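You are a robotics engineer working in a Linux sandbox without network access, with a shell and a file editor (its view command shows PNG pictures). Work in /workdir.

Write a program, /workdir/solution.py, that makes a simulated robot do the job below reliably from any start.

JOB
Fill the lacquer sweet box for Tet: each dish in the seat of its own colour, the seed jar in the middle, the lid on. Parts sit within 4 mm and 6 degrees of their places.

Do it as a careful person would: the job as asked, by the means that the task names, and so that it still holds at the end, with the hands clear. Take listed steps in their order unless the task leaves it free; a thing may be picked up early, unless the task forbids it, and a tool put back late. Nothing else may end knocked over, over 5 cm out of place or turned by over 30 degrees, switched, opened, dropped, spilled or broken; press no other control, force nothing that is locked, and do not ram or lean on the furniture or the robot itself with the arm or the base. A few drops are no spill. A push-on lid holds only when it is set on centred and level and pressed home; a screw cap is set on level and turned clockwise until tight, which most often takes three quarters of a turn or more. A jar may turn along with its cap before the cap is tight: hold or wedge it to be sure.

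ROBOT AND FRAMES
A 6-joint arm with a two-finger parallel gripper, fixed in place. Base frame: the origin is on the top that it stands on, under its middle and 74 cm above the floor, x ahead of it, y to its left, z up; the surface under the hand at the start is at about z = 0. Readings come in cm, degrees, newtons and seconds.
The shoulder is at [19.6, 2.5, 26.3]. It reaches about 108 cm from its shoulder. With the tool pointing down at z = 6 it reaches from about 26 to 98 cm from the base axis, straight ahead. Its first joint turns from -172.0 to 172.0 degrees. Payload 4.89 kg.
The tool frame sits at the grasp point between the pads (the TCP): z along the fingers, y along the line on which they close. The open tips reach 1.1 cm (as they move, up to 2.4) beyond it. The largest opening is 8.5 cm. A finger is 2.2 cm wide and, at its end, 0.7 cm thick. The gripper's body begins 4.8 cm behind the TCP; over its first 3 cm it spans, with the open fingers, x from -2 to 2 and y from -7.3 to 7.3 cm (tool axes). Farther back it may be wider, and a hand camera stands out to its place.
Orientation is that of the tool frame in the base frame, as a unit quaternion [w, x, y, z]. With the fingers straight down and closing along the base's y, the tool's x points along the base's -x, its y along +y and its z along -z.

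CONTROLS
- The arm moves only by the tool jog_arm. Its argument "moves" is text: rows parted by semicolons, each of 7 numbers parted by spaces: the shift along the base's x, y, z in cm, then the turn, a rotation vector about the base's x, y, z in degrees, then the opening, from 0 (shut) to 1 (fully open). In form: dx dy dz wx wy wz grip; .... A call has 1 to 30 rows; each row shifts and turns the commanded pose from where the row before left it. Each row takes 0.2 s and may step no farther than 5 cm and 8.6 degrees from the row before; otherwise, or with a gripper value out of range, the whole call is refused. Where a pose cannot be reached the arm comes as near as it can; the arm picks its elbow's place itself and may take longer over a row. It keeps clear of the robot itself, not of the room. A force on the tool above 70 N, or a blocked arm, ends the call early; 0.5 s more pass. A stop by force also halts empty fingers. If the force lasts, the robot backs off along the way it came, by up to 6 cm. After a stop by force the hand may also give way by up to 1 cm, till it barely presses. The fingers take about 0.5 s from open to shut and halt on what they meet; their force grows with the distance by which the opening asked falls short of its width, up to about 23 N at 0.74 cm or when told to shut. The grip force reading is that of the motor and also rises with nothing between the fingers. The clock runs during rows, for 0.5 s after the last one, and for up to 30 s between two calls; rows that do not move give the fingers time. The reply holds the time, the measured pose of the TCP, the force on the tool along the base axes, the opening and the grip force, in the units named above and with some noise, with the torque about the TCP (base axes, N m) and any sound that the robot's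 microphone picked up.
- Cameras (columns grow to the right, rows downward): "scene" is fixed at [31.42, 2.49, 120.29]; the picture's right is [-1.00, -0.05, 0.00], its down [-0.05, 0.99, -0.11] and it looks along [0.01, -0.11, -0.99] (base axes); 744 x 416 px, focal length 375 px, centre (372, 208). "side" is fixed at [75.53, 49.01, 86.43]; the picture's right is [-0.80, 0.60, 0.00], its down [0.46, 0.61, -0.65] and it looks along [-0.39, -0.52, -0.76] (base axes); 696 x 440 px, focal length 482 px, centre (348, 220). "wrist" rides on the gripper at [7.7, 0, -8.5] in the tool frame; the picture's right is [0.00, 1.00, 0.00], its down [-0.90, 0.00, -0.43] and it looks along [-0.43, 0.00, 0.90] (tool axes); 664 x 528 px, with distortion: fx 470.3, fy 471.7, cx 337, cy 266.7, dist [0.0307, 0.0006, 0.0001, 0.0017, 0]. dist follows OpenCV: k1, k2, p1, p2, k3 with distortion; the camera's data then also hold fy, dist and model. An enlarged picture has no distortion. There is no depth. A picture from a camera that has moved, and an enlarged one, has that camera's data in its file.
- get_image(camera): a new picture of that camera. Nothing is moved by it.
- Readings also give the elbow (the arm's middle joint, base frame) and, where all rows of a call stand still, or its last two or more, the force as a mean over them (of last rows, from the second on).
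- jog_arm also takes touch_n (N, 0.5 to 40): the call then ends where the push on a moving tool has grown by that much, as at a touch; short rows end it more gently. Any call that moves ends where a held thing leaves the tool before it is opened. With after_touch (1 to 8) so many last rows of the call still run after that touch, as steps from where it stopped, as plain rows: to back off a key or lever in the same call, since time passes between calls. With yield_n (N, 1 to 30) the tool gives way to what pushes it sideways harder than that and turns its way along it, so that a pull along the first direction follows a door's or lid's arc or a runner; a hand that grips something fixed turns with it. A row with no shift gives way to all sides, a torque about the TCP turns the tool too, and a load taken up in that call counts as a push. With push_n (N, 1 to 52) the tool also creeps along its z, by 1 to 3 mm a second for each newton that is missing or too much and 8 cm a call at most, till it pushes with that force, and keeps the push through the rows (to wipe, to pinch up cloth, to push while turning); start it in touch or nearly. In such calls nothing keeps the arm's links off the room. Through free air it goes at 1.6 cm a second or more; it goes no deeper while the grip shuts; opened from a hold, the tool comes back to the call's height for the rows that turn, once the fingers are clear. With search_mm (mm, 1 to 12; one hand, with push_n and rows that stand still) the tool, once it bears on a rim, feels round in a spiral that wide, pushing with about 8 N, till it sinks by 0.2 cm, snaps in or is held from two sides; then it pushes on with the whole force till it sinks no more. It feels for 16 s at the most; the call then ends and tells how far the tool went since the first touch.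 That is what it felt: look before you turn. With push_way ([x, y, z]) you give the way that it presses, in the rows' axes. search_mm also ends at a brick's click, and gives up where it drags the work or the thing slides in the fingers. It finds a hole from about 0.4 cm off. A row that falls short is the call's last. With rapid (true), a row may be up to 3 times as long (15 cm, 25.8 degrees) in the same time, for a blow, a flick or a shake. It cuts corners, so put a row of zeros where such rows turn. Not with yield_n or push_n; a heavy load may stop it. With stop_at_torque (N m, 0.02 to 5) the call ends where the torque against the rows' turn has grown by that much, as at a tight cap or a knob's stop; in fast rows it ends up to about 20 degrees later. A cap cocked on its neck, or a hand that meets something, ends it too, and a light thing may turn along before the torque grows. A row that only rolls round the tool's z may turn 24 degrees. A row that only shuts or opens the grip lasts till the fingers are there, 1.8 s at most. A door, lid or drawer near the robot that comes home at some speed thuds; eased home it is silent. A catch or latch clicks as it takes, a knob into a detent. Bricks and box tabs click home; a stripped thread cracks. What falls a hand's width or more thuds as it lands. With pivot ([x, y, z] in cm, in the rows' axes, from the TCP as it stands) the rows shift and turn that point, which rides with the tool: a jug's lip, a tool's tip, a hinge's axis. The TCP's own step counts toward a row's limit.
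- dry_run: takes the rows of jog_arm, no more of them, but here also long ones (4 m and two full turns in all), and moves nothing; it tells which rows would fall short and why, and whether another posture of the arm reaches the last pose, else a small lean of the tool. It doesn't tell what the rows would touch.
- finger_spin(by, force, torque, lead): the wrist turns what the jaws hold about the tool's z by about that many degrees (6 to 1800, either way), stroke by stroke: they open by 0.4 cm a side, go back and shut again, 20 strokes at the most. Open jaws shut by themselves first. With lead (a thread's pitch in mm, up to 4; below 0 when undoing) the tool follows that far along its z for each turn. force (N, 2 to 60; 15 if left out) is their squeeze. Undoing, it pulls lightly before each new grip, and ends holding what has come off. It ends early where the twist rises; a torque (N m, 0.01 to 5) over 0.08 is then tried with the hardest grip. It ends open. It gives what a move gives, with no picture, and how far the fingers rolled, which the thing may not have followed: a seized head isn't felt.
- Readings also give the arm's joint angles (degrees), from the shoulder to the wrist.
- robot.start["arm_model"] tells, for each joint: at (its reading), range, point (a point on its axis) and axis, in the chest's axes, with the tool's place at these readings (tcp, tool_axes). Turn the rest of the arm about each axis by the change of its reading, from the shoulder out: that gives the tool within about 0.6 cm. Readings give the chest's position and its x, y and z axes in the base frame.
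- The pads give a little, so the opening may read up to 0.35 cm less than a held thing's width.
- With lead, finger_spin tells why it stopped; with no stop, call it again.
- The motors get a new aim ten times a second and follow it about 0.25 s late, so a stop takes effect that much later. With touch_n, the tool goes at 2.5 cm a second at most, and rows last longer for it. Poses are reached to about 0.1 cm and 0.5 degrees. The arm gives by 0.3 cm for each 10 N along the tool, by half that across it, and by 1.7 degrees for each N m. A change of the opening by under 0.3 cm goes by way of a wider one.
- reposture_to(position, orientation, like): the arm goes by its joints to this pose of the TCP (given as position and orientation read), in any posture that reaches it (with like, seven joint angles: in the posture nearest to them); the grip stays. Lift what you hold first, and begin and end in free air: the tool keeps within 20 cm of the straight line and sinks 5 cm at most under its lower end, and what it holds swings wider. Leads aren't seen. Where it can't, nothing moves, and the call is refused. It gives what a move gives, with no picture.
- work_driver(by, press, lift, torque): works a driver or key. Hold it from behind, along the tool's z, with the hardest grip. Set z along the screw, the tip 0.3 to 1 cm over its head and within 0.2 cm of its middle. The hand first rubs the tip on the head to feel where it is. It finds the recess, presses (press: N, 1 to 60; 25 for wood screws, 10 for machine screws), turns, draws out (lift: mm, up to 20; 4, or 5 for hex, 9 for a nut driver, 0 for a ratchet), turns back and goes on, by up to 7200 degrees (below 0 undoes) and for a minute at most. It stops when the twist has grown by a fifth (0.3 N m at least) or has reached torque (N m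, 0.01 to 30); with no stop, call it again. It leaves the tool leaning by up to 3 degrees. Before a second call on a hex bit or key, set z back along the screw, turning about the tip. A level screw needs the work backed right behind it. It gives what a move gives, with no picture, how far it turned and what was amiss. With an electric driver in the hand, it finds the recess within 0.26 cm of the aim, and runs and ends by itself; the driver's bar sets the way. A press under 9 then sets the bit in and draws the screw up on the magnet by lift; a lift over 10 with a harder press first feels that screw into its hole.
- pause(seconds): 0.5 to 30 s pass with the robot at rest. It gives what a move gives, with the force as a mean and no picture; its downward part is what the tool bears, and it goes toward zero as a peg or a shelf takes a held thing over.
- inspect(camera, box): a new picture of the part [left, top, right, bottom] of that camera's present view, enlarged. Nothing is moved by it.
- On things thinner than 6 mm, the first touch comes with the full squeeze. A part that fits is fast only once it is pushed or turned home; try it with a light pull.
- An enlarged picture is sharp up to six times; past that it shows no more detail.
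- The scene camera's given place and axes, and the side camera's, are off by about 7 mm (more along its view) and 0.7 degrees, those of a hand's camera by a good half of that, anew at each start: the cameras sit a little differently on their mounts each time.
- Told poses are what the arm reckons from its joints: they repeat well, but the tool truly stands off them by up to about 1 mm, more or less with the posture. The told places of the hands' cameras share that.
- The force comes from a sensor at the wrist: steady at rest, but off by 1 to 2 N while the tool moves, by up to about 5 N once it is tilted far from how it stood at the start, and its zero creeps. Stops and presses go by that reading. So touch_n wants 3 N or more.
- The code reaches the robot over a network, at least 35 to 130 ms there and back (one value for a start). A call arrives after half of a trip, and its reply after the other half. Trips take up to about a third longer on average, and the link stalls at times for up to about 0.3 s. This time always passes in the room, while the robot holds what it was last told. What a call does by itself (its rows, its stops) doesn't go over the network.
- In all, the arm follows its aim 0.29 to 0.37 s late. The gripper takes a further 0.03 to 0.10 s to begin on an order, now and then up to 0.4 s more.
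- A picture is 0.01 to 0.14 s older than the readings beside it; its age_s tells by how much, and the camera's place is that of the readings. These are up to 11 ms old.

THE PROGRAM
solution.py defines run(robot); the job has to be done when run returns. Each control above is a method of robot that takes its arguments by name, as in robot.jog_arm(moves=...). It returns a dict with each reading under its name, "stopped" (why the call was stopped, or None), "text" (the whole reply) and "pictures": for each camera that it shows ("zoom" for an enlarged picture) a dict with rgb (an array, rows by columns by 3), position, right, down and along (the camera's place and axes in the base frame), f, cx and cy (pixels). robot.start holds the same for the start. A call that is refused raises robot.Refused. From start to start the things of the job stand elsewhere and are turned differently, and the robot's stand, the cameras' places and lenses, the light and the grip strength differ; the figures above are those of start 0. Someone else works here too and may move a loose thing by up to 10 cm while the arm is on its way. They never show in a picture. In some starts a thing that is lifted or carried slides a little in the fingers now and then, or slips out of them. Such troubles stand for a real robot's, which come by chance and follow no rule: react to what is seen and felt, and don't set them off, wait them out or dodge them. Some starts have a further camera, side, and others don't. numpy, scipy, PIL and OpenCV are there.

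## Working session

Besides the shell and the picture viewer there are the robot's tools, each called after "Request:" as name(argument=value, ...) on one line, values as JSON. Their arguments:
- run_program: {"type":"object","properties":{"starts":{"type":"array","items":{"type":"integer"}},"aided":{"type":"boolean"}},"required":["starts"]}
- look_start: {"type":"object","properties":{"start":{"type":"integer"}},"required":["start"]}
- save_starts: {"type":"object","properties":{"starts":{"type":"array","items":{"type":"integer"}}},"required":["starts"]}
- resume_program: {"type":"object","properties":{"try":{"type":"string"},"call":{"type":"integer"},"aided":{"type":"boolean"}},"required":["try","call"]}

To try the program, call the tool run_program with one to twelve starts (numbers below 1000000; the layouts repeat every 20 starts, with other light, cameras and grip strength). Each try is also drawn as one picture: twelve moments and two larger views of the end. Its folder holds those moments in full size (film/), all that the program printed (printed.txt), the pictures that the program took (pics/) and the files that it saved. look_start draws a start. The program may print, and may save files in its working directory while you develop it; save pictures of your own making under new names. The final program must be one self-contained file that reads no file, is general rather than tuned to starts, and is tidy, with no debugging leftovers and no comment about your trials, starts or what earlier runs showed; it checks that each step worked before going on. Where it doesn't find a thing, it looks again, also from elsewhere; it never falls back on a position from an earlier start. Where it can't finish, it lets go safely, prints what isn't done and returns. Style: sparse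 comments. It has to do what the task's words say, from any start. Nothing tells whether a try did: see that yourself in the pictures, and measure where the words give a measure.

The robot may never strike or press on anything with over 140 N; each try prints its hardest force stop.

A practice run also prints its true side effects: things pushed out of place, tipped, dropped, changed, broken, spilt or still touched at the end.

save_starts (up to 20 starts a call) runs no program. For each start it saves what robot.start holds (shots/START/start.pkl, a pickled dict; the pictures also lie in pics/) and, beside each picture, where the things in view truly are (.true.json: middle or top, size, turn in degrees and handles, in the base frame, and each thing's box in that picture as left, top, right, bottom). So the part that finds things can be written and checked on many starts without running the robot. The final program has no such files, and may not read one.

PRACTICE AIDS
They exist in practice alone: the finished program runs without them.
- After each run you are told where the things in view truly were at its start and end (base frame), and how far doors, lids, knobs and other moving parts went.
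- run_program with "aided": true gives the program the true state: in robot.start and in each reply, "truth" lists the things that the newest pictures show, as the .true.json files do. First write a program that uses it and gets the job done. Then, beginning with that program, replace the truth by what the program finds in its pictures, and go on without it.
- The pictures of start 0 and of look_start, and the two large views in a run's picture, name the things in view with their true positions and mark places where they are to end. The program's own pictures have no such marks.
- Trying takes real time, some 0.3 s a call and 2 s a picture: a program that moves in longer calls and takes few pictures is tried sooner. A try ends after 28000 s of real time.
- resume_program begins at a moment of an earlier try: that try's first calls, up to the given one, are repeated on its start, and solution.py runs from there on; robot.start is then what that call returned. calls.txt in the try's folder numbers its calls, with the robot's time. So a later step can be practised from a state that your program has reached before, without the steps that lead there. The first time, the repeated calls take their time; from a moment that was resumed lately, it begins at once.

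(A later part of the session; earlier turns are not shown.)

```bash
cd /workdir && ls && cat build.sh && wc -l src/*.py solution.py && cat src/a_geometry.py src/b_vision.py
```

```text
build.sh
cal0.pkl
colours.pkl
data8.py
dev.py
dev0.py
devbox.py
devcrowd.py
devdrop.py
devfit.py
devlog.py
devscan.py
devtip.py
ed.py
exp1.py
exp2.py
exp3.py
exp4.py
exp5.py
exp6.py
exp7.py
f1.py
f2.py
f3.py
final_035.py
ik.py
mont.py
moved.py
pics
runs
seats.pkl
shots
show.py
solution.py
src
src_012
src_015
src_018
src_023
src_025
src_032
src_036
start0
stats.py
t1.py
t10.py
t11.py
t12.py
t13.py
t14.py
t15.py
t16.py
t17.py
t18.py
t19.py
t2.py
t20.py
t21.py
t22.py
t23.py
t24.py
t3.py
t30.py
t31.py
t32.py
t33.py
t34.py
t35.py
t36.py
t4.py
t40.py
t41.py
t42.py
t43.py
t44.py
t45.py
t46.py
t47.py
t48.py
t49.py
t5.py
t50.py
t51.py
t52.py
t53.py
t54.py
t55.py
t56.py
t57.py
t58.py
t59.py
t6.py
t60.py
t61.py
t62.py
t63.py
t64.py
t65.py
t66.py
t67.py
t68.py
t69.py
t7.py
t70.py
t71.py
t72.py
t73.py
t74.py
t8.py
t9.py
tile.py
#!/bin/bash
# build.sh [final]
cd /workdir
if [ "$1" = final ]; then cat src/[a-e]_*.py | grep -v '#dbg$' | cat -s > /tmp/s.py; python3 - <<'P'
import re
s=''.join(open(f'/workdir/src/{f}').read() for f in sorted(__import__('os').listdir('/workdir/src')) if f.endswith('.py'))
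s='\n'.join(l for l in s.split('\n') if not l.endswith('#dbg'))
open('/workdir/solution.py','w').write(re.sub(r'\n{4,}','\n\n\n',s))
P
elif [ "$1" = drop ]; then cat src/[a-e]_*.py devlog.py devdrop.py > solution.py
elif [ "$1" = box ]; then cat src/[a-e]_*.py devlog.py devbox.py > solution.py
elif [ "$1" = crowd ]; then cat src/[a-e]_*.py devlog.py devcrowd.py > solution.py
elif [ "$1" = tip ]; then cat src/[a-e]_*.py devlog.py devtip.py > solution.py
else cat src/[a-e]_*.py devlog.py > solution.py; fi
python3 -c "import solution"
   279 src/a_geometry.py
   380 src/b_vision.py
   169 src/c_arm.py
   468 src/d_table.py
   470 src/e_job.py
  1801 solution.py
  3567 total
"""Fill the lacquer sweet box: six dishes by colour, the seed jar, the lid. Lengths in cm."""
import itertools
from dataclasses import dataclass, field

import cv2
import numpy as np
from scipy.optimize import least_squares, linear_sum_assignment
from scipy.spatial import cKDTree
from scipy.spatial.transform import Rotation

# ---------------------------------------------------------------- poses

UP = np.array([0.0, 0.0, 1.0])
FINGERS_DOWN = np.diag([-1.0, 1.0, -1.0])


def turn(vector):
    return Rotation.from_rotvec(vector, degrees=True).as_matrix()


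def turn_vector(matrix):
    return Rotation.from_matrix(matrix).as_rotvec(degrees=True)


def pose(place=(0, 0, 0), axes=None):
    result = np.eye(4)
    result[:3, 3] = place
    if axes is not None:
        result[:3, :3] = axes
    return result


def upright(x, y, z, yaw):
    return pose((x, y, z), turn(yaw * UP))


def step_pose(step):
    return pose(step[:3], turn(step[3:]))


def pose_step(matrix):
    return np.r_[matrix[:3, 3], turn_vector(matrix[:3, :3])]


def inverse(matrix):
    return np.linalg.inv(matrix)


def apply(matrix, points):
    return np.asarray(points) @ matrix[:3, :3].T + matrix[:3, 3]


def shifted(matrix, shift):
    return pose(shift) @ matrix


def at_height(matrix, z):
    return shifted(matrix, (z - matrix[2, 3]) * UP)


def yaw_of(matrix):
    return np.degrees(np.arctan2(matrix[1, 0] - matrix[0, 1], matrix[0, 0] + matrix[1, 1]))


def tilt_of(matrix):
    return np.degrees(np.arccos(np.clip(matrix[2, 2], -1, 1)))


def tipped(matrix):
    return tilt_of(matrix) > 60


def wrap(angle, period=360):
    return (angle + period / 2) % period - period / 2


def apart(a, b):
    return float(np.linalg.norm(a[:2, 3] - b[:2, 3]))


def levelled(matrix):
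    return upright(*matrix[:3, 3], yaw_of(matrix))


def turned_like(matrix, other, period):
    """The pose, turned by whole periods about its own z to lie nearest to the other."""
    gap = wrap(yaw_of(other) - yaw_of(matrix))
    return matrix @ upright(0, 0, 0, round(gap / period) * period if period else gap)


def unit(vector):
    return vector / (np.linalg.norm(vector, axis=-1, keepdims=True) + 1e-12)


def heading(angle):
    return np.stack([np.cos(np.radians(angle)), np.sin(np.radians(angle))], -1)


def angle_of(vector):
    return np.degrees(np.arctan2(vector[1], vector[0]))


def lifted(points, z):
    points = np.asarray(points, float)
    return np.concatenate([points, np.full(points.shape[:-1] + (1,), z)], -1)


# ---------------------------------------------------------------- the parts

FLOOR, WALL_TOP, RING_TOP = 1.6, 3.2, 2.4
SEAT_RADIUS, DISH_HEIGHT, DISH_WALL = 6.25, 3.6, 0.25
JAR_HEIGHT, LID_TOP, KNOB_TOP, BOARD = 5.6, 6.58, 9.1, 0.8

ANY, BRIGHT = np.zeros(3), np.full(3, 0.58)
RED, YELLOW = np.array([0.82, -0.41, -0.41]), np.array([-0.1, 0.95, -0.3])
GOLD = np.array([0.41, 0.41, -0.82])


def hexagon(apothem):
    return apothem / np.cos(np.pi / 6) * heading(np.arange(30, 390, 60))


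def circle(radius, count=24):
    return radius * heading(np.arange(count) * 360 / count)


def sector(inner, outer, gap):
    near, far = (np.array([inner, outer]) * 0.5 - gap) / np.cos(np.pi / 6)
    return np.array([(inner, -near), (outer, -far), (outer, far), (inner, near)])


def dish_outline(inset=0.0):
    return sector(3.6 + inset, 8.9 - inset, 0.25 + inset) - (SEAT_RADIUS, 0)


def spun(points, angle):
    return np.asarray(points) @ turn(angle * UP)[:2, :2].T


def prism(outline, low, high):
    """Bounding planes (normal, offset) of a convex, anticlockwise outline."""
    along = unit(np.roll(outline, -1, 0) - outline)
    out = np.c_[along[:, 1], -along[:, 0]]
    return np.vstack([np.c_[lifted(out, 0), (out * outline).sum(1)], [0, 0, 1, high], [0, 0, -1, -low]])


def placed(planes, matrix):
    normals = planes[:, :3] @ matrix[:3, :3].T
    return np.c_[normals, planes[:, 3] + normals @ matrix[:3, 3]]


class Shape:
    """Short pieces of a part's edges. A piece's colour tells what its inner side has more of.

    A piece counts when seen from the side of its face; a rounded one is the axis of a rounded rim."""

    def __init__(self, name, level, period, radius, top, support, width=0.0, depth=0.0):
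        self.name, self.level, self.period, self.radius, self.top = name, level, period, radius, top
        self.support, self.width, self.depth = support, width, depth
        self.middle, self.half, self.out, self.colour, self.face = np.zeros((5, 0, 3))
        self.rounding = np.zeros(0)
        self.hollows, self.body = [], []

    def add(self, middle, half, out, colour, face=UP, rounding=0.0):
        for name, value in dict(middle=middle, half=half, out=out, colour=colour, face=face).items():
            setattr(self, name, np.vstack([getattr(self, name), np.broadcast_to(value, middle.shape)]))
        self.rounding = np.r_[self.rounding, [rounding] * len(middle)]

    def line(self, a, b, z, colour, length, face=(0, 1), rounding=0.0):
        along = lifted(unit(b - a), 0)
        span = np.linalg.norm(b - a) - 0.5
        count = max(1, round(span / length))
        out = np.cross(along, UP)
        middle = lifted(a, z) + along * (0.25 + (np.arange(count)[:, None] + 0.5) * span / count)
        self.add(middle, along * span / count / 2, out, colour, face[0] * out + face[1] * UP, rounding)

    def loop(self, outline, *how):
        for a, b in zip(outline, np.roll(outline, -1, 0)):
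            self.line(a, b, *how)

    def arc(self, centre, radius, angles, z, colour, length, face=(0, 1)):
        out = lifted(heading(angles), 0)
        self.add(lifted(centre, z) + radius * out, np.cross(UP, out) * length / 2, out, colour,
                 face[0] * out + face[1] * UP)


def make_box():
    box = Shape("box", level=RING_TOP, period=60, radius=12.3, top=WALL_TOP, support=0.3)
    box.loop(hexagon(9.7), WALL_TOP, RED, 1.3)
    box.loop(hexagon(9.0), WALL_TOP, -RED, 1.3)
    box.loop(hexagon(3.5), RING_TOP, RED, 1.0)
    box.arc((0, 0), 2.81, np.arange(0, 360, 20), RING_TOP, -RED, 0.4)
    box.hollows.append(prism(hexagon(3.55), 0, RING_TOP - 0.06))
    divider = np.array([(4.1, -0.15), (10.0, -0.15), (10.0, 0.15), (4.1, 0.15)])
    for angle in range(0, 360, 60):
        box.loop(spun(sector(4.1, 8.42, 0.74), angle), FLOOR + 0.04, BRIGHT, 1.3)
        corners = spun(divider, angle + 30)
        box.line(corners[0], corners[1], RING_TOP, GOLD, 1.4)
        box.line(corners[2], corners[3], RING_TOP, GOLD, 1.4)
        box.hollows += [prism(corners, 0, RING_TOP - 0.06),
                        prism(spun(sector(8.95, 9.7, 0), angle), 0, WALL_TOP - 0.06)]
    box.body = [prism(hexagon(9.8), 0, WALL_TOP)]
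    box.trace = [hexagon(9.7), hexagon(9.0), hexagon(3.5), circle(2.8)]
    box.trace += [spun(sector(3.8, 8.7, 0.45), angle) for angle in range(0, 360, 60)]
    return box


def make_dish():
    dish = Shape("dish", level=DISH_HEIGHT, period=360, radius=5.6, top=DISH_HEIGHT, support=0.52,
                 width=5.3, depth=1.5)
    rim = DISH_WALL / 2
    dish.loop(dish_outline(rim), DISH_HEIGHT - rim, ANY, 0.7, (-1, 0.17), rim)
    dish.loop(dish_outline(rim)[::-1], DISH_HEIGHT - rim, ANY, 0.7, (-1, 0.07), rim)
    dish.body = [prism(dish_outline(-0.08), 0, DISH_HEIGHT + 0.05)]
    dish.trace = [dish_outline(DISH_WALL / 2)]
    return dish


def make_jar():
    jar = Shape("jar", level=JAR_HEIGHT - 0.15, period=0, radius=2.8, top=JAR_HEIGHT, support=0.42,
                width=5.5, depth=1.4)
    jar.arc((0, 0), 2.75, np.arange(0, 360, 10), JAR_HEIGHT - 0.3, GOLD, 0.3, (0.7, 0.7))
    jar.arc((0, 0), 2.4, np.arange(5, 360, 10), JAR_HEIGHT, ANY, 0.3)
    jar.body = [prism(circle(2.85, 12), 0, JAR_HEIGHT)]
    jar.trace = [circle(2.65)]
    return jar


def make_tipped_jar():
    """The edges that show when the jar lies ON_SIDE, and the outline that it then has from above."""
    jar = make_jar()
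    jar.level, jar.period, jar.radius, jar.support = 3.4, 360, 4.0, 0.31
    radial = lifted(heading(np.arange(0, 360, 10)), 0)
    for z, radius, colour in ((0, 2.65, ANY), (4.7, 2.75, GOLD)):
        jar.add(radius * radial + z * UP, 0.2 * np.cross(UP, radial), -UP, colour, radial)
    for face, side in itertools.product(radial[::9], (UP, -UP)):
        jar.add(np.outer(np.arange(0.5, 4.5, 0.5), UP), 0.25 * UP, np.cross(side, face), ANY, face, 2.68)
    jar.trace = [np.array([(-2.8, -2.7), (end, -2.7), (end, 2.7), (-2.8, 2.7)]) for end in (1.9, 2.8)]
    return jar


def make_lid():
    lid = Shape("lid", level=LID_TOP, period=60, radius=12.1, top=KNOB_TOP, support=0.33, width=2.8, depth=1.9)
    lid.loop(hexagon(10.36), LID_TOP - 0.15, RED, 1.5)
    lid.arc((0, 0), 8.19, np.arange(0, 360, 7.5), LID_TOP, YELLOW, 0.6)
    lid.arc((0, 0), 7.95, np.arange(0, 360, 7.5), LID_TOP, -YELLOW, 0.6)
    corners = np.arange(30, 390, 60)
    for flower, petal in itertools.product(corners, corners):
        centre = 5.1 * heading(flower) + 0.94 * heading(petal)
        lid.arc(centre, 0.555, petal + np.array([-45, 0, 45]), LID_TOP, YELLOW, 0.12)
    lid.hollows = [prism(circle(1.55, 12), LID_TOP + 0.1, KNOB_TOP)]
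    lid.body = [prism(hexagon(10.5), 0, LID_TOP)] + lid.hollows
    lid.trace = [hexagon(10.4), circle(8.07, 60)] + [circle(1.4) + 5.1 * heading(a) for a in corners]
    return lid


BOX, DISH, JAR, TIPPED_JAR, LID = make_box(), make_dish(), make_jar(), make_tipped_jar(), make_lid()
MIDDLE_SEAT = pose(FLOOR * UP)
ON_SIDE = pose((-JAR_HEIGHT / 2, 0, 2.72), turn((0, 90, 0)))


def as_seen(shape, matrix):
    return TIPPED_JAR if shape is JAR and tipped(matrix) else shape


def dish_seat(angle):
    return upright(0, 0, FLOOR, angle) @ pose((SEAT_RADIUS, 0, 0))


def tip_reach(opening):
    return float(np.interp(opening, [0, 3.4, 5.5, 6.8, 8.5], [2.41, 2.35, 2.02, 1.75, 1.13]))


def finger_bodies(opening):
    pad, tip = opening / 2 - 0.08, tip_reach(opening) + 0.1
    outline = np.array([(pad, -5), (8.5, -5), (pad + 2.0, tip - 2.2), (pad + 1.0, tip), (pad, tip)])
    return [placed(prism(outline, -1.25, 1.25), pose(axes=np.array([[0, 0, s], [s, 0, 0], [0, 1, 0]])))
            for s in (1, -1)]


# ---------------------------------------------------------------- pictures

CAMERA_ON_TOOL = pose((7.68, 0, -8.42), turn((0, -25.47, 0)) @ turn(90 * UP))


class View:
    """A picture and its camera; mount corrects the camera's given place."""

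    def __init__(self, picture, mount=np.eye(4), opening=None, name="wrist"):
        self.name = name
        self.rgb = cv2.GaussianBlur(picture["rgb"].astype(np.float32), (0, 0), 0.7)
        self.given = pose(picture["position"], Rotation.from_matrix(
            np.array([picture["right"], picture["down"], picture["along"]]).T).as_matrix())
        self.focal = np.array([picture["f"], picture.get("fy", picture["f"])])
        self.centre = np.array([picture["cx"], picture["cy"]]) - 0.5
        self.dist = picture.get("dist", np.zeros(5))
        self.camera = self.given @ mount
        self.hand, self.fingers = None, []
        if opening is not None:
            self.hand = self.given @ inverse(CAMERA_ON_TOOL)
            self.fingers = [placed(body, self.hand) for body in finger_bodies(opening)]

    @property
    def eye(self):
        return self.camera[:3, 3]

    def project(self, points, camera=None):
        local = apply(inverse(self.camera if camera is None else camera), points)
        depth = np.maximum(local[..., 2], 1e-3)
        x, y = np.clip(local[..., 0] / depth, -3, 3), np.clip(local[..., 1] / depth, -3, 3)
        k1, k2, p1, p2, k3 = self.dist
        r = x * x + y * y
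        grow = 1 + r * (k1 + r * (k2 + r * k3))
        bent = np.stack([x * grow + 2 * p1 * x * y + p2 * (r + 2 * x * x),
                         y * grow + 2 * p2 * x * y + p1 * (r + 2 * y * y)], -1)
        return bent * self.focal + self.centre

    def pixel_size(self, point):
        return float((point - self.eye) @ self.camera[:3, 2] / self.focal[0])

    def inside(self, pixels, margin=3):
        return ((pixels > margin) & (pixels < np.array(self.rgb.shape[1::-1]) - 1 - margin)).all(-1)

    def sees(self, points, bodies=()):
        seen = self.inside(self.project(points))
        for planes in [*self.fingers, *bodies]:
            room = planes[:, 3] - planes[:, :3] @ self.eye
            rate = (points - self.eye) @ planes[:, :3].T + 1e-9
            enter = np.where(rate < 0, room / rate, 0).max(-1)
            leave = np.where(rate > 0, room / rate, 1).min(-1)
            seen &= enter >= np.minimum(leave, 1)
        return seen

    def sample(self, pixels, picture=None):
        rows = pixels.reshape(-1, pixels.shape[-2], 2).astype(np.float32)
        colours = cv2.remap(self.rgb if picture is None else picture, rows, None, cv2.INTER_LINEAR,
                            borderMode=cv2.BORDER_REPLICATE)
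        return colours.reshape(pixels.shape[:-1] + (3,))

    def colours(self, points, bodies=()):
        points = points[self.sees(points, bodies)]
        return self.sample(self.project(points)) if len(points) else np.zeros((0, 3))


def search(view, shape, centre, half, base, least, count):
    """Poses of the shape's outline that best match the edge directions, seen from above."""
< truncated lines 481-504 >
...e 3):
        cells = np.round(spun(points, yaw) / size).astype(int) + reach
        doubled = 2 * (np.array(angles) + np.radians(yaw))
        score = 0
        for channel, weights in zip(channels, (np.cos(doubled), np.sin(doubled))):
            kernel = np.zeros((2 * reach + 1,) * 2, np.float32)
            np.add.at(kernel, (cells[:, 1], cells[:, 0]), weights / len(weights))
            score = score + cv2.filter2D(channel, -1, kernel, borderType=cv2.BORDER_CONSTANT)
        best_yaw[score > best] = yaw
        best = np.maximum(best, score)
    best[np.linalg.norm(grid[..., :2] - centre[:2], axis=-1) > half] = -1
    found = []
    while len(found) < count and best.max() > least:
        row, column = np.unravel_index(best.argmax(), best.shape)
        found.append((float(best.max()), upright(*grid[row, column, :2], base, best_yaw[row, column])))
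        cv2.circle(best, (int(column), int(row)), int(0.5 * shape.radius / size), -1, -1)
    return found


class Profiles:
    """Edge strength across each visible piece of a shape, and how the pieces move with its pose."""
    STEP = 0.25

    def __init__(self, view, shape, matrix, reach, bodies):
        axes = matrix[:3, :3]
        middle, half = apply(matrix, shape.middle), shape.half @ axes.T
        bodies = [*bodies, *(placed(planes, matrix) for planes in shape.hollows)]
        sight, out = unit(view.eye - middle), shape.out @ axes.T
        across = unit(np.cross(half, sight))
        middle = middle + across * (np.sign((across * out).sum(1)) * shape.rounding)[:, None]
        facing = (sight * (shape.face @ axes.T)).sum(1)
        seen = (facing > 0.12) & view.sees(middle + half, bodies) & view.sees(middle - half, bodies)
        self.count, self.facing = int(seen.sum()), int((facing > 0.12).sum())
        if not self.count:
            return
        middle, half, local = middle[seen], half[seen], apply(inverse(matrix), middle[seen])
        along = view.project(middle[:, None] + half[:, None] * np.linspace(-1, 1, 9)[:, None])
        normal = unit(along[:, -1] - along[:, 0])[:, ::-1] * (1, -1)
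        outward = view.project(middle + 0.01 * out[seen]) - along[:, 4]
        normal *= np.sign((outward * normal).sum(1))[:, None]
        self.slope = np.stack([((view.project(apply(matrix @ step_pose(step), local)) - along[:, 4])
                                * normal).sum(1) / 0.01 for step in 0.01 * np.eye(6)], 1)
        self.zero = int(np.ceil(reach / self.STEP))
        offsets = np.arange(-self.zero - 2, self.zero + 3) * self.STEP
        colours = view.sample(along[:, :, None] + normal[:, None, None] * offsets[:, None])
        colours = np.sqrt(colours.reshape(self.count, 9, -1, 3).mean(1) + 8)
        change, colour = colours[:, :-4] - colours[:, 4:], shape.colour[seen]
        self.strength = np.where(colour.any(1)[:, None], np.maximum((change * colour[:, None]).sum(-1), 0),
                                 np.linalg.norm(change, axis=-1))
        # A highlight on a rounded rim has the true contour just outside it.
        near, far = int(2.5 / self.STEP), int(0.2 / view.pixel_size(middle[0]) / self.STEP)
        if far > near and shape.rounding.any():
            padded = np.pad(self.strength, ((0, 0), (0, far)))
            beyond = np.max([padded[:, k:k + self.strength.shape[1]] for k in range(near, far + 1)], 0)
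            self.strength /= 1 + (2 * beyond) ** 2

    def score(self, steps, blur):
        merit = np.sqrt(self.strength + 0.1).astype(np.float32)
        merit = cv2.GaussianBlur(merit, (2 * int(3 * blur / self.STEP) + 1, 1), blur / self.STEP)
        index = np.round(steps @ self.slope.T / self.STEP).astype(int) + self.zero
        valid = (index >= 0) & (index < merit.shape[1])
        values = merit[np.arange(self.count), np.clip(index, 0, merit.shape[1] - 1)]
        return np.where(valid, values, merit.min(1)).sum(1)

    def peaks(self):
        """Offset and weight of the strongest edge near each piece."""
        s = self.strength
        offsets = (np.arange(1, s.shape[1] - 1) - self.zero) * self.STEP
        is_peak = (s[:, 1:-1] > s[:, :-2]) & (s[:, 1:-1] >= s[:, 2:])
        merit = np.where(is_peak, s[:, 1:-1] * np.exp(-offsets ** 2 / 4), 0)
        rows, best = np.arange(self.count), merit.argmax(1)
        a, b, c = s[rows, best], s[rows, best + 1], s[rows, best + 2]
        offset = offsets[best] + self.STEP * np.clip(0.5 * (a - c) / np.minimum(a - 2 * b + c, -1e-6), -1, 1)
        weight = np.where(merit[rows, best] > 0.12, b * b / (b * b + 0.15), 0)
        return offset, weight


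@dataclass
class Fit:
    pose: np.ndarray
    support: float = 0.0    # share of the visible edge pieces that lie on an edge in the picture
    seen: float = 0.0       # share of the pieces that are in view


def fit(views, shape, start, spread, bodies=()):
    """Fit a shape's edges to pictures. spread: how far (cm, degrees; own axes) it may be from start."""
    spread = np.asarray(spread, float) + 1e-6
    shape = as_seen(shape, start)
    random = np.random.default_rng(0)
    matrix = start

    def profiles(reach):
        every = (Profiles(view, shape, matrix, reach, bodies) for view in views)
        return [p for p in every if p.count]

    for scale in (1.0, 0.4):
        measured = profiles(0)
        if not measured:
            return Fit(start)
        width = max(np.percentile(np.linalg.norm(p.slope * spread * scale, axis=1), 80) for p in measured)
        measured = profiles(min(2.5 * width + 2, 70))
        gone = pose_step(inverse(start) @ matrix)
        weight = 0.004 * sum(p.count for p in measured)
        mean, cover = np.zeros(6), np.diag((spread * scale) ** 2)
        for blur in np.geomspace(max(min(width / 5, 2.5), 0.5), 0.5, 8):
            steps = np.vstack([mean, mean + random.standard_normal((700, 6)) @ np.linalg.cholesky(cover).T])
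            score = sum(p.score(steps, blur) for p in measured) - weight * (((gone + steps) / spread) ** 2).sum(1)
            elite = steps[np.argsort(-score)[:35]]
            mean, cover = elite[:8].mean(0), 1.3 * np.cov(elite.T) + np.diag((0.01 * spread) ** 2)
        matrix = matrix @ step_pose(mean)

    for _ in range(3):
        measured = profiles(2.5)
        if not measured:
            return Fit(start)
        slope = np.vstack([p.slope for p in measured])
        offset, weight = np.hstack([p.peaks() for p in measured])
        gone, step = pose_step(inverse(start) @ matrix), np.zeros(6)
        for _ in range(6):
            trust = weight / (1 + ((offset - slope @ step) / 0.5) ** 2)
            step = np.linalg.solve(slope.T * trust @ slope + np.diag(spread ** -2),
                                   slope.T * trust @ offset - gone / spread ** 2)
        matrix = matrix @ step_pose(step)
    good = weight * (np.abs(offset - slope @ step) < 1.0)
    return Fit(matrix, float(good.mean()), len(good) / sum(p.facing for p in measured))



def calibrate(views, poses):
    """The box's pose and the camera's mount that explain how the box appears from several places."""
    points = BOX.middle[::4]
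    seen = [points[view.sees(apply(p, points))] for view, p in zip(views, poses)]

    def misses(values):
        box, mount = upright(*values[:4]), step_pose(values[4:])
        gaps = [view.project(apply(box, s), view.given @ mount) - view.project(apply(p, s))
                for view, p, s in zip(views, poses, seen)]
        return np.r_[np.concatenate(gaps).ravel(), 1.5 * values[4:], 30 * values[2]]
    best = least_squares(misses, np.r_[poses[0][:2, 3], 0, yaw_of(poses[0]), np.zeros(6)])
    return upright(*best.x[:4]), step_pose(best.x[4:]), np.sqrt(np.mean(best.fun ** 2))


def grid(xs, ys, z):
    return lifted(np.stack(np.meshgrid(xs, ys), -1), z)


def contrast(view, points):
    """Colour steps between diagonal neighbours of a grid of points."""
    colours = np.sqrt(view.sample(view.project(points)) + 8)
    return np.maximum(np.linalg.norm(colours[1:, 1:] - colours[:-1, :-1], axis=-1),
                      np.linalg.norm(colours[1:, :-1] - colours[:-1, 1:], axis=-1))


def holds_sweets(view, dish):
    inside = grid(np.linspace(-1.2, 1.6, 8), np.linspace(-1.6, 1.6, 9), DISH_HEIGHT - 0.4)
    return np.median(contrast(view, apply(dish, inside))) > 0.7


def shows_cap(view, jar):
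    """Whether a jar on its side is golden at the end that its pose has for the top."""
    band = 2.7 * heading(np.arange(130, 231, 10))
    foot, cap = (np.sqrt(view.sample(view.project(apply(jar, lifted(band, z)))) + 8) @ GOLD for z in (0.6, 5.1))
    return np.median(cap) > np.median(foot) + 0.7


def resembles(view, shape, matrix):
    if shape is DISH:
        return holds_sweets(view, matrix)
    return not tipped(matrix) or shows_cap(view, matrix)


def seat_is_filled(view, seat):
    """Half-way up a seat, the camera looks at either its plain floor or at sweets."""
    inside = apply(seat, grid(np.linspace(-0.7, 1.1, 6), np.linspace(-1.1, 1.1, 7), 1.7))
    return view.sees(inside).mean() > 0.7 and np.median(contrast(view, inside)) > 0.9


class Pattern:
    """How the sweets lie in a dish. It shows a slide in the fingers where other edges crowd the rim."""
    SPREAD = np.array([0.1, 0.07, 0.5, 1.5, 0.3, 0.3])

    def __init__(self, view, dish):
        points = grid(np.arange(-2.4, 2.4, 0.14), np.arange(-4.5, 4.5, 0.14), DISH_HEIGHT - 0.5).reshape(-1, 3)
        planes = prism(dish_outline(0.5), 0, DISH_HEIGHT)
        points = points[(points @ planes[:, :3].T < planes[:, 3]).all(1)]
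        self.points = points[view.sees(apply(dish, points))]
        self.bands = {blur: self.read(view, self.band(view, dish, blur), dish, self.points) for blur in (0.15, 0.05)}

    @staticmethod
    def band(view, dish, blur):
        size, picture = view.pixel_size(apply(dish, DISH_HEIGHT * UP)), np.sqrt(view.rgb + 8)
        fine, coarse = (cv2.GaussianBlur(picture, (0, 0), width / max(size, 0.02)) for width in (blur, 3 * blur))
        return fine - coarse

    @staticmethod
    def read(view, band, dish, points):
        return np.tanh(1.5 * view.sample(view.project(apply(dish, points)), band))

    def match(self, view, start):
        """How far the pattern is from matching near start, and the pose in which it matches best."""
        seen, step = view.sees(apply(start, self.points)), np.zeros(6)
        if seen.mean() < 0.3:
            return np.inf, start
        for blur, known in self.bands.items():
            band, known = self.band(view, start, blur), unit(known[seen].ravel())

            def misses(values):
                now = self.read(view, band, start @ step_pose(values * self.SPREAD), self.points[seen])
                return np.r_[unit(now.ravel()) - known, 0.04 * values]
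            for _ in range(12):
                miss = misses(step)
                slope = np.stack([(misses(step + d) - misses(step - d)) / 0.1 for d in 0.05 * np.eye(6)], 1)
                step = step - np.clip(1.5 * np.linalg.lstsq(slope, miss, rcond=None)[0], -0.7, 0.7)
        return np.linalg.norm(misses(step)), start @ step_pose(step * self.SPREAD)

    def follow(self, view, dish):
        """The pose to which the dish has slid."""
        matches = [self.match(view, shifted(dish, -drop * UP)) for drop in (0, 0.5, 1.0)]
        return min(matches, key=lambda match: match[0])[1]


def surface_points(views):
    """Points on what the first view shows, found by sweeping their depth until the other views agree."""
    rays = grid(np.linspace(-0.68, 0.68, 180), np.linspace(-0.54, 0.54, 144), 1) @ views[0].camera[:3, :3].T
    eye, depths = views[0].eye, 1 / np.linspace(1 / 16, 1 / 400, 100)
    roots = [np.sqrt(view.rgb + 8) for view in views]
    bands = [cv2.GaussianBlur(root, (0, 0), 1.5) - cv2.GaussianBlur(root, (0, 0), 5) for root in roots]
    known = views[0].sample(views[0].project(eye + rays), bands[0])

    def energy(values):
        return cv2.blur((values ** 2).sum(-1), (5, 5))

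    def mismatch(points):
        others = [view.sample(view.project(points), band) for view, band in zip(views[1:], bands[1:])]
        return np.sort([energy(other - known) for other in others], 0)[:-1].mean(0)
    costs = np.array([mismatch(eye + rays * depth) for depth in depths]) + 0.002
    best, lowest = costs.argmin(0), costs.min(0)
    rival = np.where(np.abs(np.arange(len(depths))[:, None, None] - best) > 4, costs, np.inf).min(0)
    sure = (lowest < 0.3 * energy(known)) & (rival > 2 * lowest) & (best > 0)
    return (eye + rays * depths[best][..., None])[sure]


# ---------------------------------------------------------------- colours

PAINTS = ("red", "yellow", "green", "blue", "pink", "white")
# Each colour's direction in the plane of log(red / green) and log(blue / green), and its spread.
HUES, HUE_SPREADS = np.array([-16, -83, -135, 120, 27]), np.array([18, 11, 20, 24, 19])


def likeness(samples):
    """Share of the samples that show each paint. White gets none, since glare makes any paint look white."""
    logs = np.log(samples + 3)
    chroma = logs[:, ::2] - logs[:, 1:2]
    strength = np.clip((np.linalg.norm(chroma, axis=1) - 0.12) / 0.15, 0, 1)
    nearness = np.exp(-(wrap(angle_of(chroma.T)[:, None] - HUES) / HUE_SPREADS) ** 2 / 2)
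    return np.r_[strength @ nearness / max(len(samples), 30), 0]


def dish_colours(view, dish, bodies):
    """Samples of the rim and of the walls that face the camera."""
    def row(corners, index, density):
        a, b = corners[index - 1], corners[index]
        return a + (b - a) * np.linspace(0.1, 0.9, int(density * np.linalg.norm(b - a)))[:, None]
    points = []
    for index in range(4):
        points.append(lifted(row(dish_outline(DISH_WALL / 2), index, 3), DISH_HEIGHT - 0.08))
        wall = row(dish_outline(), index, 2)
        out = dish[:3, :3] @ np.cross(lifted(unit(wall[-1] - wall[0]), 0), UP)
        if unit(view.eye - apply(dish, lifted(wall.mean(0), 2))) @ out > 0.2:
            points += [lifted(wall, z) for z in (1.3, 1.9, 2.5, 3.0)]
    return view.colours(apply(dish, np.vstack(points)), bodies)


def pair_up(scores):
    """The best pairs of row and column, each with the loss of the best pairing without it."""
    best = linear_sum_assignment(scores, maximize=True)
    for row, column in zip(*best):
        barred = scores.copy()
        barred[row, column] = -99
        yield row, column, scores[best].sum() - barred[linear_sum_assignment(barred, maximize=True)].sum()


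def seat_colours(views, box):
    """The angle of each paint's seat in the box, and how clear the least clear of them is."""
    floor = grid(np.linspace(-1.2, 1.3, 5), np.linspace(-1.2, 1.2, 4), 0).reshape(-1, 3)
    walls = [placed(planes, box) for planes in BOX.hollows]
    scores = [likeness(np.vstack([view.colours(apply(box @ dish_seat(angle), floor), walls) for view in views]))
              for angle in range(0, 360, 60)]
    _, seats, margins = zip(*pair_up(np.transpose(scores)))
    return 60 * np.array(seats), min(margins)
```

```bash
cd /workdir && cat src/c_arm.py && sed -n 1,260p src/d_table.py
```

```text
# ---------------------------------------------------------------- the arm

FULL_OPENING = 8.5
WRIST_LENGTH, WRIST_STEP = 24.2, 10.0
ROLL_LIMIT = 168


def tool_pose(place, yaw, lean=(0, 0, 0)):
    """A positive lean about y takes the wrist away from the camera's side."""
    return pose(place, turn(yaw * UP) @ turn(lean) @ FINGERS_DOWN)


def tool_angles(tool):
    axes = tool[:3, :3] @ FINGERS_DOWN
    yaw = yaw_of(axes)
    return yaw, turn_vector(turn(-yaw * UP) @ axes)


def wrist_of(tool):
    return tool[:3, 3] - WRIST_LENGTH * tool[:3, 2]


class Arm:
    """Moves the tool. Poses are in the frame in which the wrist camera's place is given."""

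    def __init__(self, robot):
        self.robot, start = robot, robot.start
        model = start["arm_model"]
        self.axis = np.array(model["point"][0][:2])
        self.shoulder = lifted(self.axis, start["chest position"][2] + model["point"][1][2])
        out = np.array(model["point"][-1][:2]) - self.axis
        self.sidestep = float(out @ heading(model["at"][0] + 90))
        self.offset, self.bumps = np.zeros(3), []
        self.read(start)
        self.aim = self.pose.copy()
        self.grip = min(self.opening / FULL_OPENING, 1.0)

    def read(self, reply):
        w, x, y, z = reply["orientation"]
        self.pose = pose(np.array(reply["position"]) + self.offset, Rotation.from_quat([x, y, z, w]).as_matrix())
        self.opening = reply["opening"]
        self.force = np.array(reply.get("mean force", reply["force"]))  #dbg
        self.stopped = reply["stopped"]
        if "leant on something" in reply["text"] or "on something outside" in reply["text"]:
            self.bumps.append(self.housings(self.pose)[0])

    def register(self, hand):
        """Take the hand's pose, as a picture gives it, for the start of the next move."""
        change = hand[:3, 3] - self.pose[:3, 3]
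        if np.linalg.norm(change) < 0.6:
            self.offset += change
        self.aim, self.pose = hand.copy(), hand.copy()

    def polar(self, place):
        out = place[:2] - self.axis
        return np.linalg.norm(out), angle_of(out)

    def bearing(self, place):
        """Angle of the first joint when the wrist is over this place."""
        radius, angle = self.polar(place)
        return angle - np.degrees(np.arcsin(np.clip(self.sidestep / radius, -1, 1)))

    def roll(self, tool):
        return wrap(tool_angles(tool)[0] - self.bearing(wrist_of(tool)))

    def housings(self, tool):
        """Middles of the bulky joints between forearm and hand, the forearm's end first."""
        wrist = wrist_of(tool)
        out, left = lifted(heading(self.bearing(wrist) + np.array([0, 90])), 0)
        middle = wrist + WRIST_STEP * unit(np.cross(left, tool[:3, 2]))
        forearm = middle - self.sidestep * left
        return np.array([forearm, forearm - 8 * out + 5 * UP, (forearm + middle) / 2, middle, wrist])

    def span(self, tool):
        """From the shoulder to the forearm's end; the elbow folds no farther than to about 15 cm."""
        return np.linalg.norm(self.housings(tool)[0] - self.shoulder)

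    def within(self, tool, nearest, farthest=np.inf):
        """The pose, shifted so that the wrist keeps within these distances from the first joint."""
        radius, angle = self.polar(wrist_of(tool))
        return shifted(tool, lifted((np.clip(radius, nearest, farthest) - radius) * heading(angle), 0))

    def path(self, a, b):
        """Poses from a to b, round the base, turning the way that the last joint allows."""
        ends = []
        for end in (a, b):
            yaw, lean = tool_angles(end)
            ends.append([*self.polar(end[:3, 3]), end[2, 3], yaw, self.polar(wrist_of(end))[0], *lean])
        first, change = np.array(ends[0]), np.subtract(ends[1], ends[0])
        change[1] = wrap(change[1])
        twist = change[1] + self.roll(b) - self.roll(a)
        change[3] = twist + wrap(change[3] - twist)
        bulge = min(0.002 * abs(change[3]) * np.linalg.norm(first[5:] + change[5:] / 2), 8)

        def at(share):
            radius, angle, z, yaw, wrist, *lean = first + share * change
            tool = tool_pose(lifted(self.axis + radius * heading(angle), z), yaw, lean)
            return self.within(tool, min(wrist + bulge * np.sin(np.pi * share), 38))
        return at

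    def waypoints(self, a, b, speed):
        at = self.path(a, b)
        rows = self.rows(a, [at(share) for share in np.arange(1, 25) / 24])
        need = 24 * max(np.linalg.norm(rows[:, :3], axis=1).max() / 4.7,
                        np.linalg.norm(rows[:, 3:], axis=1).max() / 8.2) / speed
        if need < 0.4:
            return [b]
        ramp = min(2, int(need))
        pace = np.minimum(np.arange(1, int(need) + ramp + 3), ramp + 1).astype(float)
        pace = np.minimum(pace, pace[::-1])
        return [at(share) for share in np.cumsum(pace) / pace.sum()]

    @staticmethod
    def rows(start, poses):
        return np.array([np.r_[b[:3, 3] - a[:3, 3], turn_vector(b[:3, :3] @ a[:3, :3].T)]
                         for a, b in zip([start, *poses], poses)])

    def text(self, poses):
        return ";".join(" ".join(f"{v:.4f}" for v in (*row, self.grip)) for row in self.rows(self.aim, poses))

    def jog(self, poses, **options):
        """Run through the poses; False if the arm was stopped or fell short."""
        for part in np.array_split(np.array(poses), -(-len(poses) // 30)):
            self.read(self.robot.jog_arm(moves=self.text(part), **options))
            miss = pose_step(inverse(part[-1]) @ self.pose)
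            if self.stopped or np.linalg.norm(miss[:3]) > 0.7 or np.linalg.norm(miss[3:]) > 3:
                self.aim = self.pose.copy()
                return False
            self.aim = part[-1]
        return True

    def go(self, *targets, speed=1.0, opening=None, **options):
        if opening is not None:
            self.grip = min(opening / FULL_OPENING, 1.0)
        poses = [p for a, b in zip([self.aim, *targets], targets) for p in self.waypoints(a, b, speed)]
        return self.jog(poses + ([] if options else [poses[-1]]), **options)

    def set_opening(self, opening):
        self.grip = min(opening / FULL_OPENING, 1.0)
        self.jog([self.aim] * 3)

    def samples(self, targets):
        poses = []
        for a, b in zip(targets, targets[1:]):
            count = 1 if apart(a, b) < 8 and abs(self.roll(a) - self.roll(b)) < 30 else 6
            poses += map(self.path(a, b), np.arange(1, count + 1) / count)
        return poses

    def reaches(self, *targets):
        if any(abs(self.roll(target)) > ROLL_LIMIT for target in targets):
            return False
        try:
            reply = self.robot.dry_run(moves=self.text(self.samples([self.aim, *targets])))
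        except self.robot.Refused:
            return False
        return "every row is in reach" in reply["text"]

    def gaze(self, point, place, yaw):
        """A pose near place from which the wrist camera has the point in view, clear of the fingers."""
        sight = turn((0, -19, 0)) @ UP
        bearing = self.bearing(place)
        tool = tool_pose(place, bearing + np.clip(wrap(yaw - bearing), -140, 140))
        for _ in range(6):
            tool = self.within(tool, 33, 75)
            wanted = unit(point - (tool @ CAMERA_ON_TOOL)[:3, 3])
            tool[:3, :3] = turn(np.degrees(np.cross(tool[:3, :3] @ sight, wanted))) @ tool[:3, :3]
        return self.within(tool, 33, 75)


# ---------------------------------------------------------------- what stands where

NEEDED = {DISH: len(PAINTS), JAR: 1, LID: 1}


class Setback(Exception):
    """A step did not work; the robot recovers and looks again."""


def require(condition, why):
    if not condition:
        raise Setback(why)


@dataclass(eq=False)
class Thing:
    shape: Shape
    pose: np.ndarray
    home: np.ndarray = None     # where it last stood level on the table
    seat: np.ndarray = None     # its pose in the box, once it sits there
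    paint: int = None
    sure: bool = True           # whether its paint is beyond doubt
    pattern: Pattern = None
    fallen: bool = False
    tint: np.ndarray = field(default_factory=lambda: np.zeros(len(PAINTS)))
    tried: list = field(default_factory=list)
    setbacks: int = 0
    stalls: int = 0
    studies: int = 0

    def __str__(self):
        return self.shape.name if self.paint is None else f"{PAINTS[self.paint]} {self.shape.name}"


def settle(views, shape, guess, bodies=(), tilt=4):
    """Fit a part that rests somewhere; it counts as level unless the pictures show otherwise."""
    if tipped(guess):
        return fit(views, shape, guess, (0.4, 0.5, 0.6, 8, 0.8, 0), bodies)
    yaw = 3 * bool(shape.period)
    free = fit(views, shape, guess, (0.4, 0.4, 0.4 + tilt / 20, tilt, tilt, yaw), bodies)
    level = max((fit(views, shape, levelled(start), (0.3, 0.3, 0.4, 0, 0, yaw), bodies)
                 for start in (free.pose, guess)), key=lambda found: found.support)
    return free if tilt_of(free.pose) > 2.5 and free.support > level.support + 0.08 else level


class Table:
    """Finds the box and the parts and keeps track of them."""

    def __init__(self, robot, arm):
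        self.robot, self.arm = robot, arm
        self.fixed = [name for name in robot.start["pictures"] if name != "wrist"]
        self.mount, self.box, self.box_home, self.seats = np.eye(4), None, None, None
        self.things, self.visited, self.surveys, self.newest = [], [], 0, None
        self.scanned, self.furniture = [], cKDTree(np.zeros((0, 3)))

    def view_of(self, picture, camera):
        if camera != "wrist":
            return View(picture, name=camera)
        return View(picture, self.mount, self.arm.opening)

    def look(self, camera="wrist"):
        view = self.view_of(self.robot.get_image(camera=camera)["pictures"][camera], camera)
        if camera == "wrist":
            self.arm.register(view.hand)
        return view

    def enlarge(self, view, shape, matrix):
        point = apply(matrix, shape.top / 2 * UP)
        if view.pixel_size(point) < 0.075:
            return view
        middle, half = view.project(point), (shape.radius + 3) / view.pixel_size(point)
        box = np.clip(np.r_[middle - half, middle + half], 0, 2 * view.rgb.shape[1::-1]).round().astype(int)
        try:
            return self.view_of(self.robot.inspect(camera=view.name, box=box.tolist())["pictures"]["zoom"], view.name)
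        except self.robot.Refused:
            return view

    def all(self, shape):
        return [thing for thing in self.things if thing.shape is shape]

    def seated(self, shape):
        return [thing for thing in self.all(shape) if thing.seat is not None]

    def empty_seats(self):
        return sorted(set(self.seats) - {self.seats[dish.paint] for dish in self.seated(DISH)})

    def bodies(self, without=None):
        return [placed(planes, thing.pose) for thing in self.things if thing is not without
                for planes in thing.shape.body]

    def covered(self):
        return any(apart(lid.pose, self.box) < 16 for lid in self.all(LID))

    def astray(self, matrix):
        return apart(matrix, self.box) < 14 or tipped(matrix)

    def outside(self, point):
        """How far a point lies outside the area in which parts have stood, which is free of furniture."""
        corners = np.vstack([self.arm.axis, self.box[:2, 3] + circle(20), *self.visited])
        return -cv2.pointPolygonTest(cv2.convexHull(corners.astype(np.float32)), point[:2].tolist(), True)

    def cruise(self, a, b, load=None):
        """A height that clears what stands near the way from a to b."""
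        way = [self.arm.path(a, b)(share) for share in np.linspace(0, 1, 12)]
        gaps = {thing: min(apart(thing.pose, p) for p in way) - (load.shape.radius if load else 5)
                for thing in self.things if thing is not load}
        tops = [thing.pose[2, 3] + (thing.shape.level if load and gap > 10 else thing.shape.top)
                for thing, gap in gaps.items() if gap < 15]
        return max([FLOOR + DISH_HEIGHT, *tops]) + 1.3

    def clearance(self, tool):
        """Distance of the arm's bulky joints from the table and from furniture that was seen or felt."""
        points = self.arm.housings(tool)
        felt = [np.linalg.norm(points - bump, axis=1).min() for bump in self.arm.bumps]
        return min([points[:, 2].min() - 3, self.furniture.query(points)[0].min(), *felt])

    def headroom(self, a, b):
        """How much higher the way from a to b has to run to keep the arm off the furniture."""
        way = [self.arm.path(a, b)(share) for share in np.linspace(0, 1, 16)]
        return max((0, 3, 6, 9), key=lambda rise: min(8, *(self.clearance(shifted(p, rise * UP)) for p in way)))

    def travel(self, target, opening=FULL_OPENING):
        start = self.arm.aim
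        z = max(self.cruise(start, target) + 4, min(start[2, 3], target[2, 3]))
        z += self.headroom(at_height(start, z), at_height(target, z))
        if start[2, 3] < z - 0.5:
            self.arm.go(at_height(start, z))
        self.arm.go(at_height(start, z), at_height(target, z), target, opening=opening)
        require(not self.arm.stopped, "the arm was stopped on its way")

    def scan(self, thing):
        """Find furniture that overhangs the table round a thing far from the box."""
        arm, middle = self.arm, self.box[:3, 3]
        places = arm.housings(tool_pose(thing.pose[:3, 3], 0))
        way = angle_of(places.mean(0) - middle)
        if apart(thing.pose, self.box) < 30 or any(abs(wrap(way - done)) < 20 for done in self.scanned):
            return
        self.scanned.append(way)
        tool = arm.gaze(lifted(middle[:2] + 45 * heading(way), 24), lifted(middle[:2] + 6 * heading(way), 42), way)
        right, down = (tool @ CAMERA_ON_TOOL)[:3, :2].T
        views = []
        for shift in (0 * right, 5 * right, 5 * down, -5 * right, -5 * down):
            self.travel(shifted(tool, shift))
            views.append(self.look())
        cells, counts = np.unique(surface_points(views).round(), axis=0, return_counts=True)
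        beyond_arm = np.linalg.norm(cells[:, :2] - arm.axis, axis=1) > np.maximum(27, 6 + 0.8 * cells[:, 2])
        beyond_box = np.linalg.norm(cells[:, :2] - middle[:2], axis=1) > 25
        cells = cells[(counts > 1) & (cells[:, 2] > 14) & beyond_arm & beyond_box]
        self.furniture = cKDTree(np.vstack([self.furniture.data, cells]))
        print("      scan", way, len(cells))  #dbg

    def look_at(self, point, way, back, z):
        """Look at a point along a heading, from that far back."""
        self.travel(self.arm.gaze(point, lifted(point[:2] - back * heading(way), z), way))
        return self.look()

    # the box

    def spot_box(self, view, centre, half, bodies=()):
        found = [fit([self.enlarge(view, BOX, guess)], BOX, guess, (0.6, 0.6, 1.0, 1, 1, 2), bodies)
                 for _, guess in search(view, BOX, centre, half, 0, 0.25, 3)]
        return max((f for f in found if f.support > BOX.support and f.seen > 0.2),
                   key=lambda f: f.support * f.seen, default=None)

    def find_box(self):
        arm = self.arm
        bearing, z = arm.bearing(arm.pose[:3, 3]), max(arm.pose[2, 3], 25)
        for swing in (None, -25, 25, -50, 50):
            if swing:
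                way = bearing + swing * np.copysign(1, bearing)
                self.travel(tool_pose(lifted(arm.axis + 40 * heading(way + 18), z), way))
            for camera in [*self.fixed, "wrist"]:
                found = self.spot_box(self.look(camera), arm.axis + (30, 0), 75)
                if found and self.measure_box(at_height(levelled(found.pose), 0)):
                    return
        raise Setback("the box was not found")

    def measure_box(self, box):
        """Look at the box from all round, which also shows how the camera sits on the hand."""
        arm = self.arm
        above = lifted(box[:2, 3], max(arm.pose[2, 3], 22))
        self.travel(arm.within(tool_pose(above, arm.bearing(above) + np.clip(arm.roll(arm.pose), -140, 140)), 33))
        for _ in range(3):
            views, poses = [], []
            for roll, back, z in ((0, 0, 22), (-130, -9, 20), (-90, 7, 15), (90, 7, 15), (130, -9, 20)):
                view = self.look_at(box[:3, 3] + 2 * UP, arm.bearing(box[:3, 3]) + roll, back, z)
                found = self.spot_box(view, box[:2, 3], 13)
                if found:
                    box = turned_like(found.pose, box, BOX.period)
                    views.append(view)
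                    poses.append(box)
                elif not views:
                    return False
            box, mount, error = calibrate(views, poses)
            print("calibrated", len(views), pose_step(box), pose_step(mount), round(error, 2))  #dbg
            for view in views:
                view.camera = view.given @ mount
            seats, margin = seat_colours(views, box)
            print("   seats", seats, "%.2f" % margin)  #dbg
            if len(views) > 3 and error < 1.0 and margin > 0.1:
                self.mount, self.box, self.seats = mount, box, seats
                self.box_home = arm.within(box, 27)
                return True
        return False

    def fit_box(self, view, guess, spread):
        bodies = [placed(planes, thing.pose if thing.seat is None else guess @ thing.seat)
                  for thing in self.things for planes in thing.shape.body]
        return fit([view], BOX, guess, (spread, spread, 0, 0, 0, 2.5 * spread), bodies)

    def set_box(self, box):
        self.box = box
        for thing in self.things:
            if thing.seat is not None:
                thing.pose = box @ thing.seat

    def follow_box(self, view):
        """Measure the box anew, or look for it near by; what sits in it goes with it."""
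        found = self.fit_box(view, self.box, 0.25)
        print("      box %.2f %.2f" % (found.support, found.seen), pose_step(inverse(self.box) @ found.pose)[[0, 1, 5]])  #dbg
        filled = []
        if found.seen < 0.09:
            tops = [(dish, apply(dish.pose, DISH_HEIGHT * UP)[None]) for dish in self.seated(DISH)]
            filled = [seat_is_filled(view, dish.pose) for dish, top in tops if view.sees(top, self.bodies(dish))[0]]
            print("      filled", filled)  #dbg
        if len(filled) > 2 and sum(filled) >= max(3, len(filled) - (found.support > 0.2)):
            return True
        if found.support > 0.2 and found.seen > 0.05 and all(filled):
            trust = min(1.0, 16 * found.support * found.seen)
            self.set_box(self.box @ step_pose(trust * pose_step(inverse(self.box) @ found.pose)))
            return True
        centre = self.box[:2, 3]
        guesses = [guess for _, guess in search(view, BOX, centre, 13, 0, 0.15, 4)]
        if self.seated(DISH):
            guesses += [guess @ inverse(dish_seat(0)) for _, guess in search(view, DISH, centre, 19, FLOOR, 0.5, 4)]
        guesses = [at_height(turned_like(guess, self.box, BOX.period), self.box[2, 3]) for guess in guesses]
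        found = max((self.fit_box(view, guess, 0.5) for guess in guesses), default=found,
                    key=lambda other: other.support * (other.seen > 0.06))
        print("      box elsewhere %.2f %.2f" % (found.support, found.seen), pose_step(inverse(self.box) @ found.pose)[[0, 1, 5]])  #dbg
        if found.support < BOX.support or found.seen < 0.06:
            return False
        self.set_box(found.pose)
        return True

    def sits(self, view, thing):
        """Whether a thing that was set into the box shows in its seat."""
        if thing.shape is DISH:
            return seat_is_filled(view, thing.pose)
        spread = (0.1, 0.1, 0.1, 0, 0, 1 if thing.shape.period else 0)
        found = fit([view], thing.shape, thing.pose, spread, self.bodies(thing))
        print("      sits", thing, "%.2f %.2f" % (found.support, found.seen), pose_step(inverse(thing.pose) @ found.pose))  #dbg
        return found.support > 0.7 * thing.shape.support and apart(found.pose, thing.pose) < 0.4

    def review(self, things, view=None):
        """Check the box and these things in it; what seems amiss gets another look."""
        covered = self.covered()
        for roll, z in ((0, 19), (90, 21), (-90, 27), (0, 33)):
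            view = view or self.look_at(self.box[:3, 3] + 3 * UP, self.arm.bearing(self.box[:3, 3]) + roll, 2, z)
```

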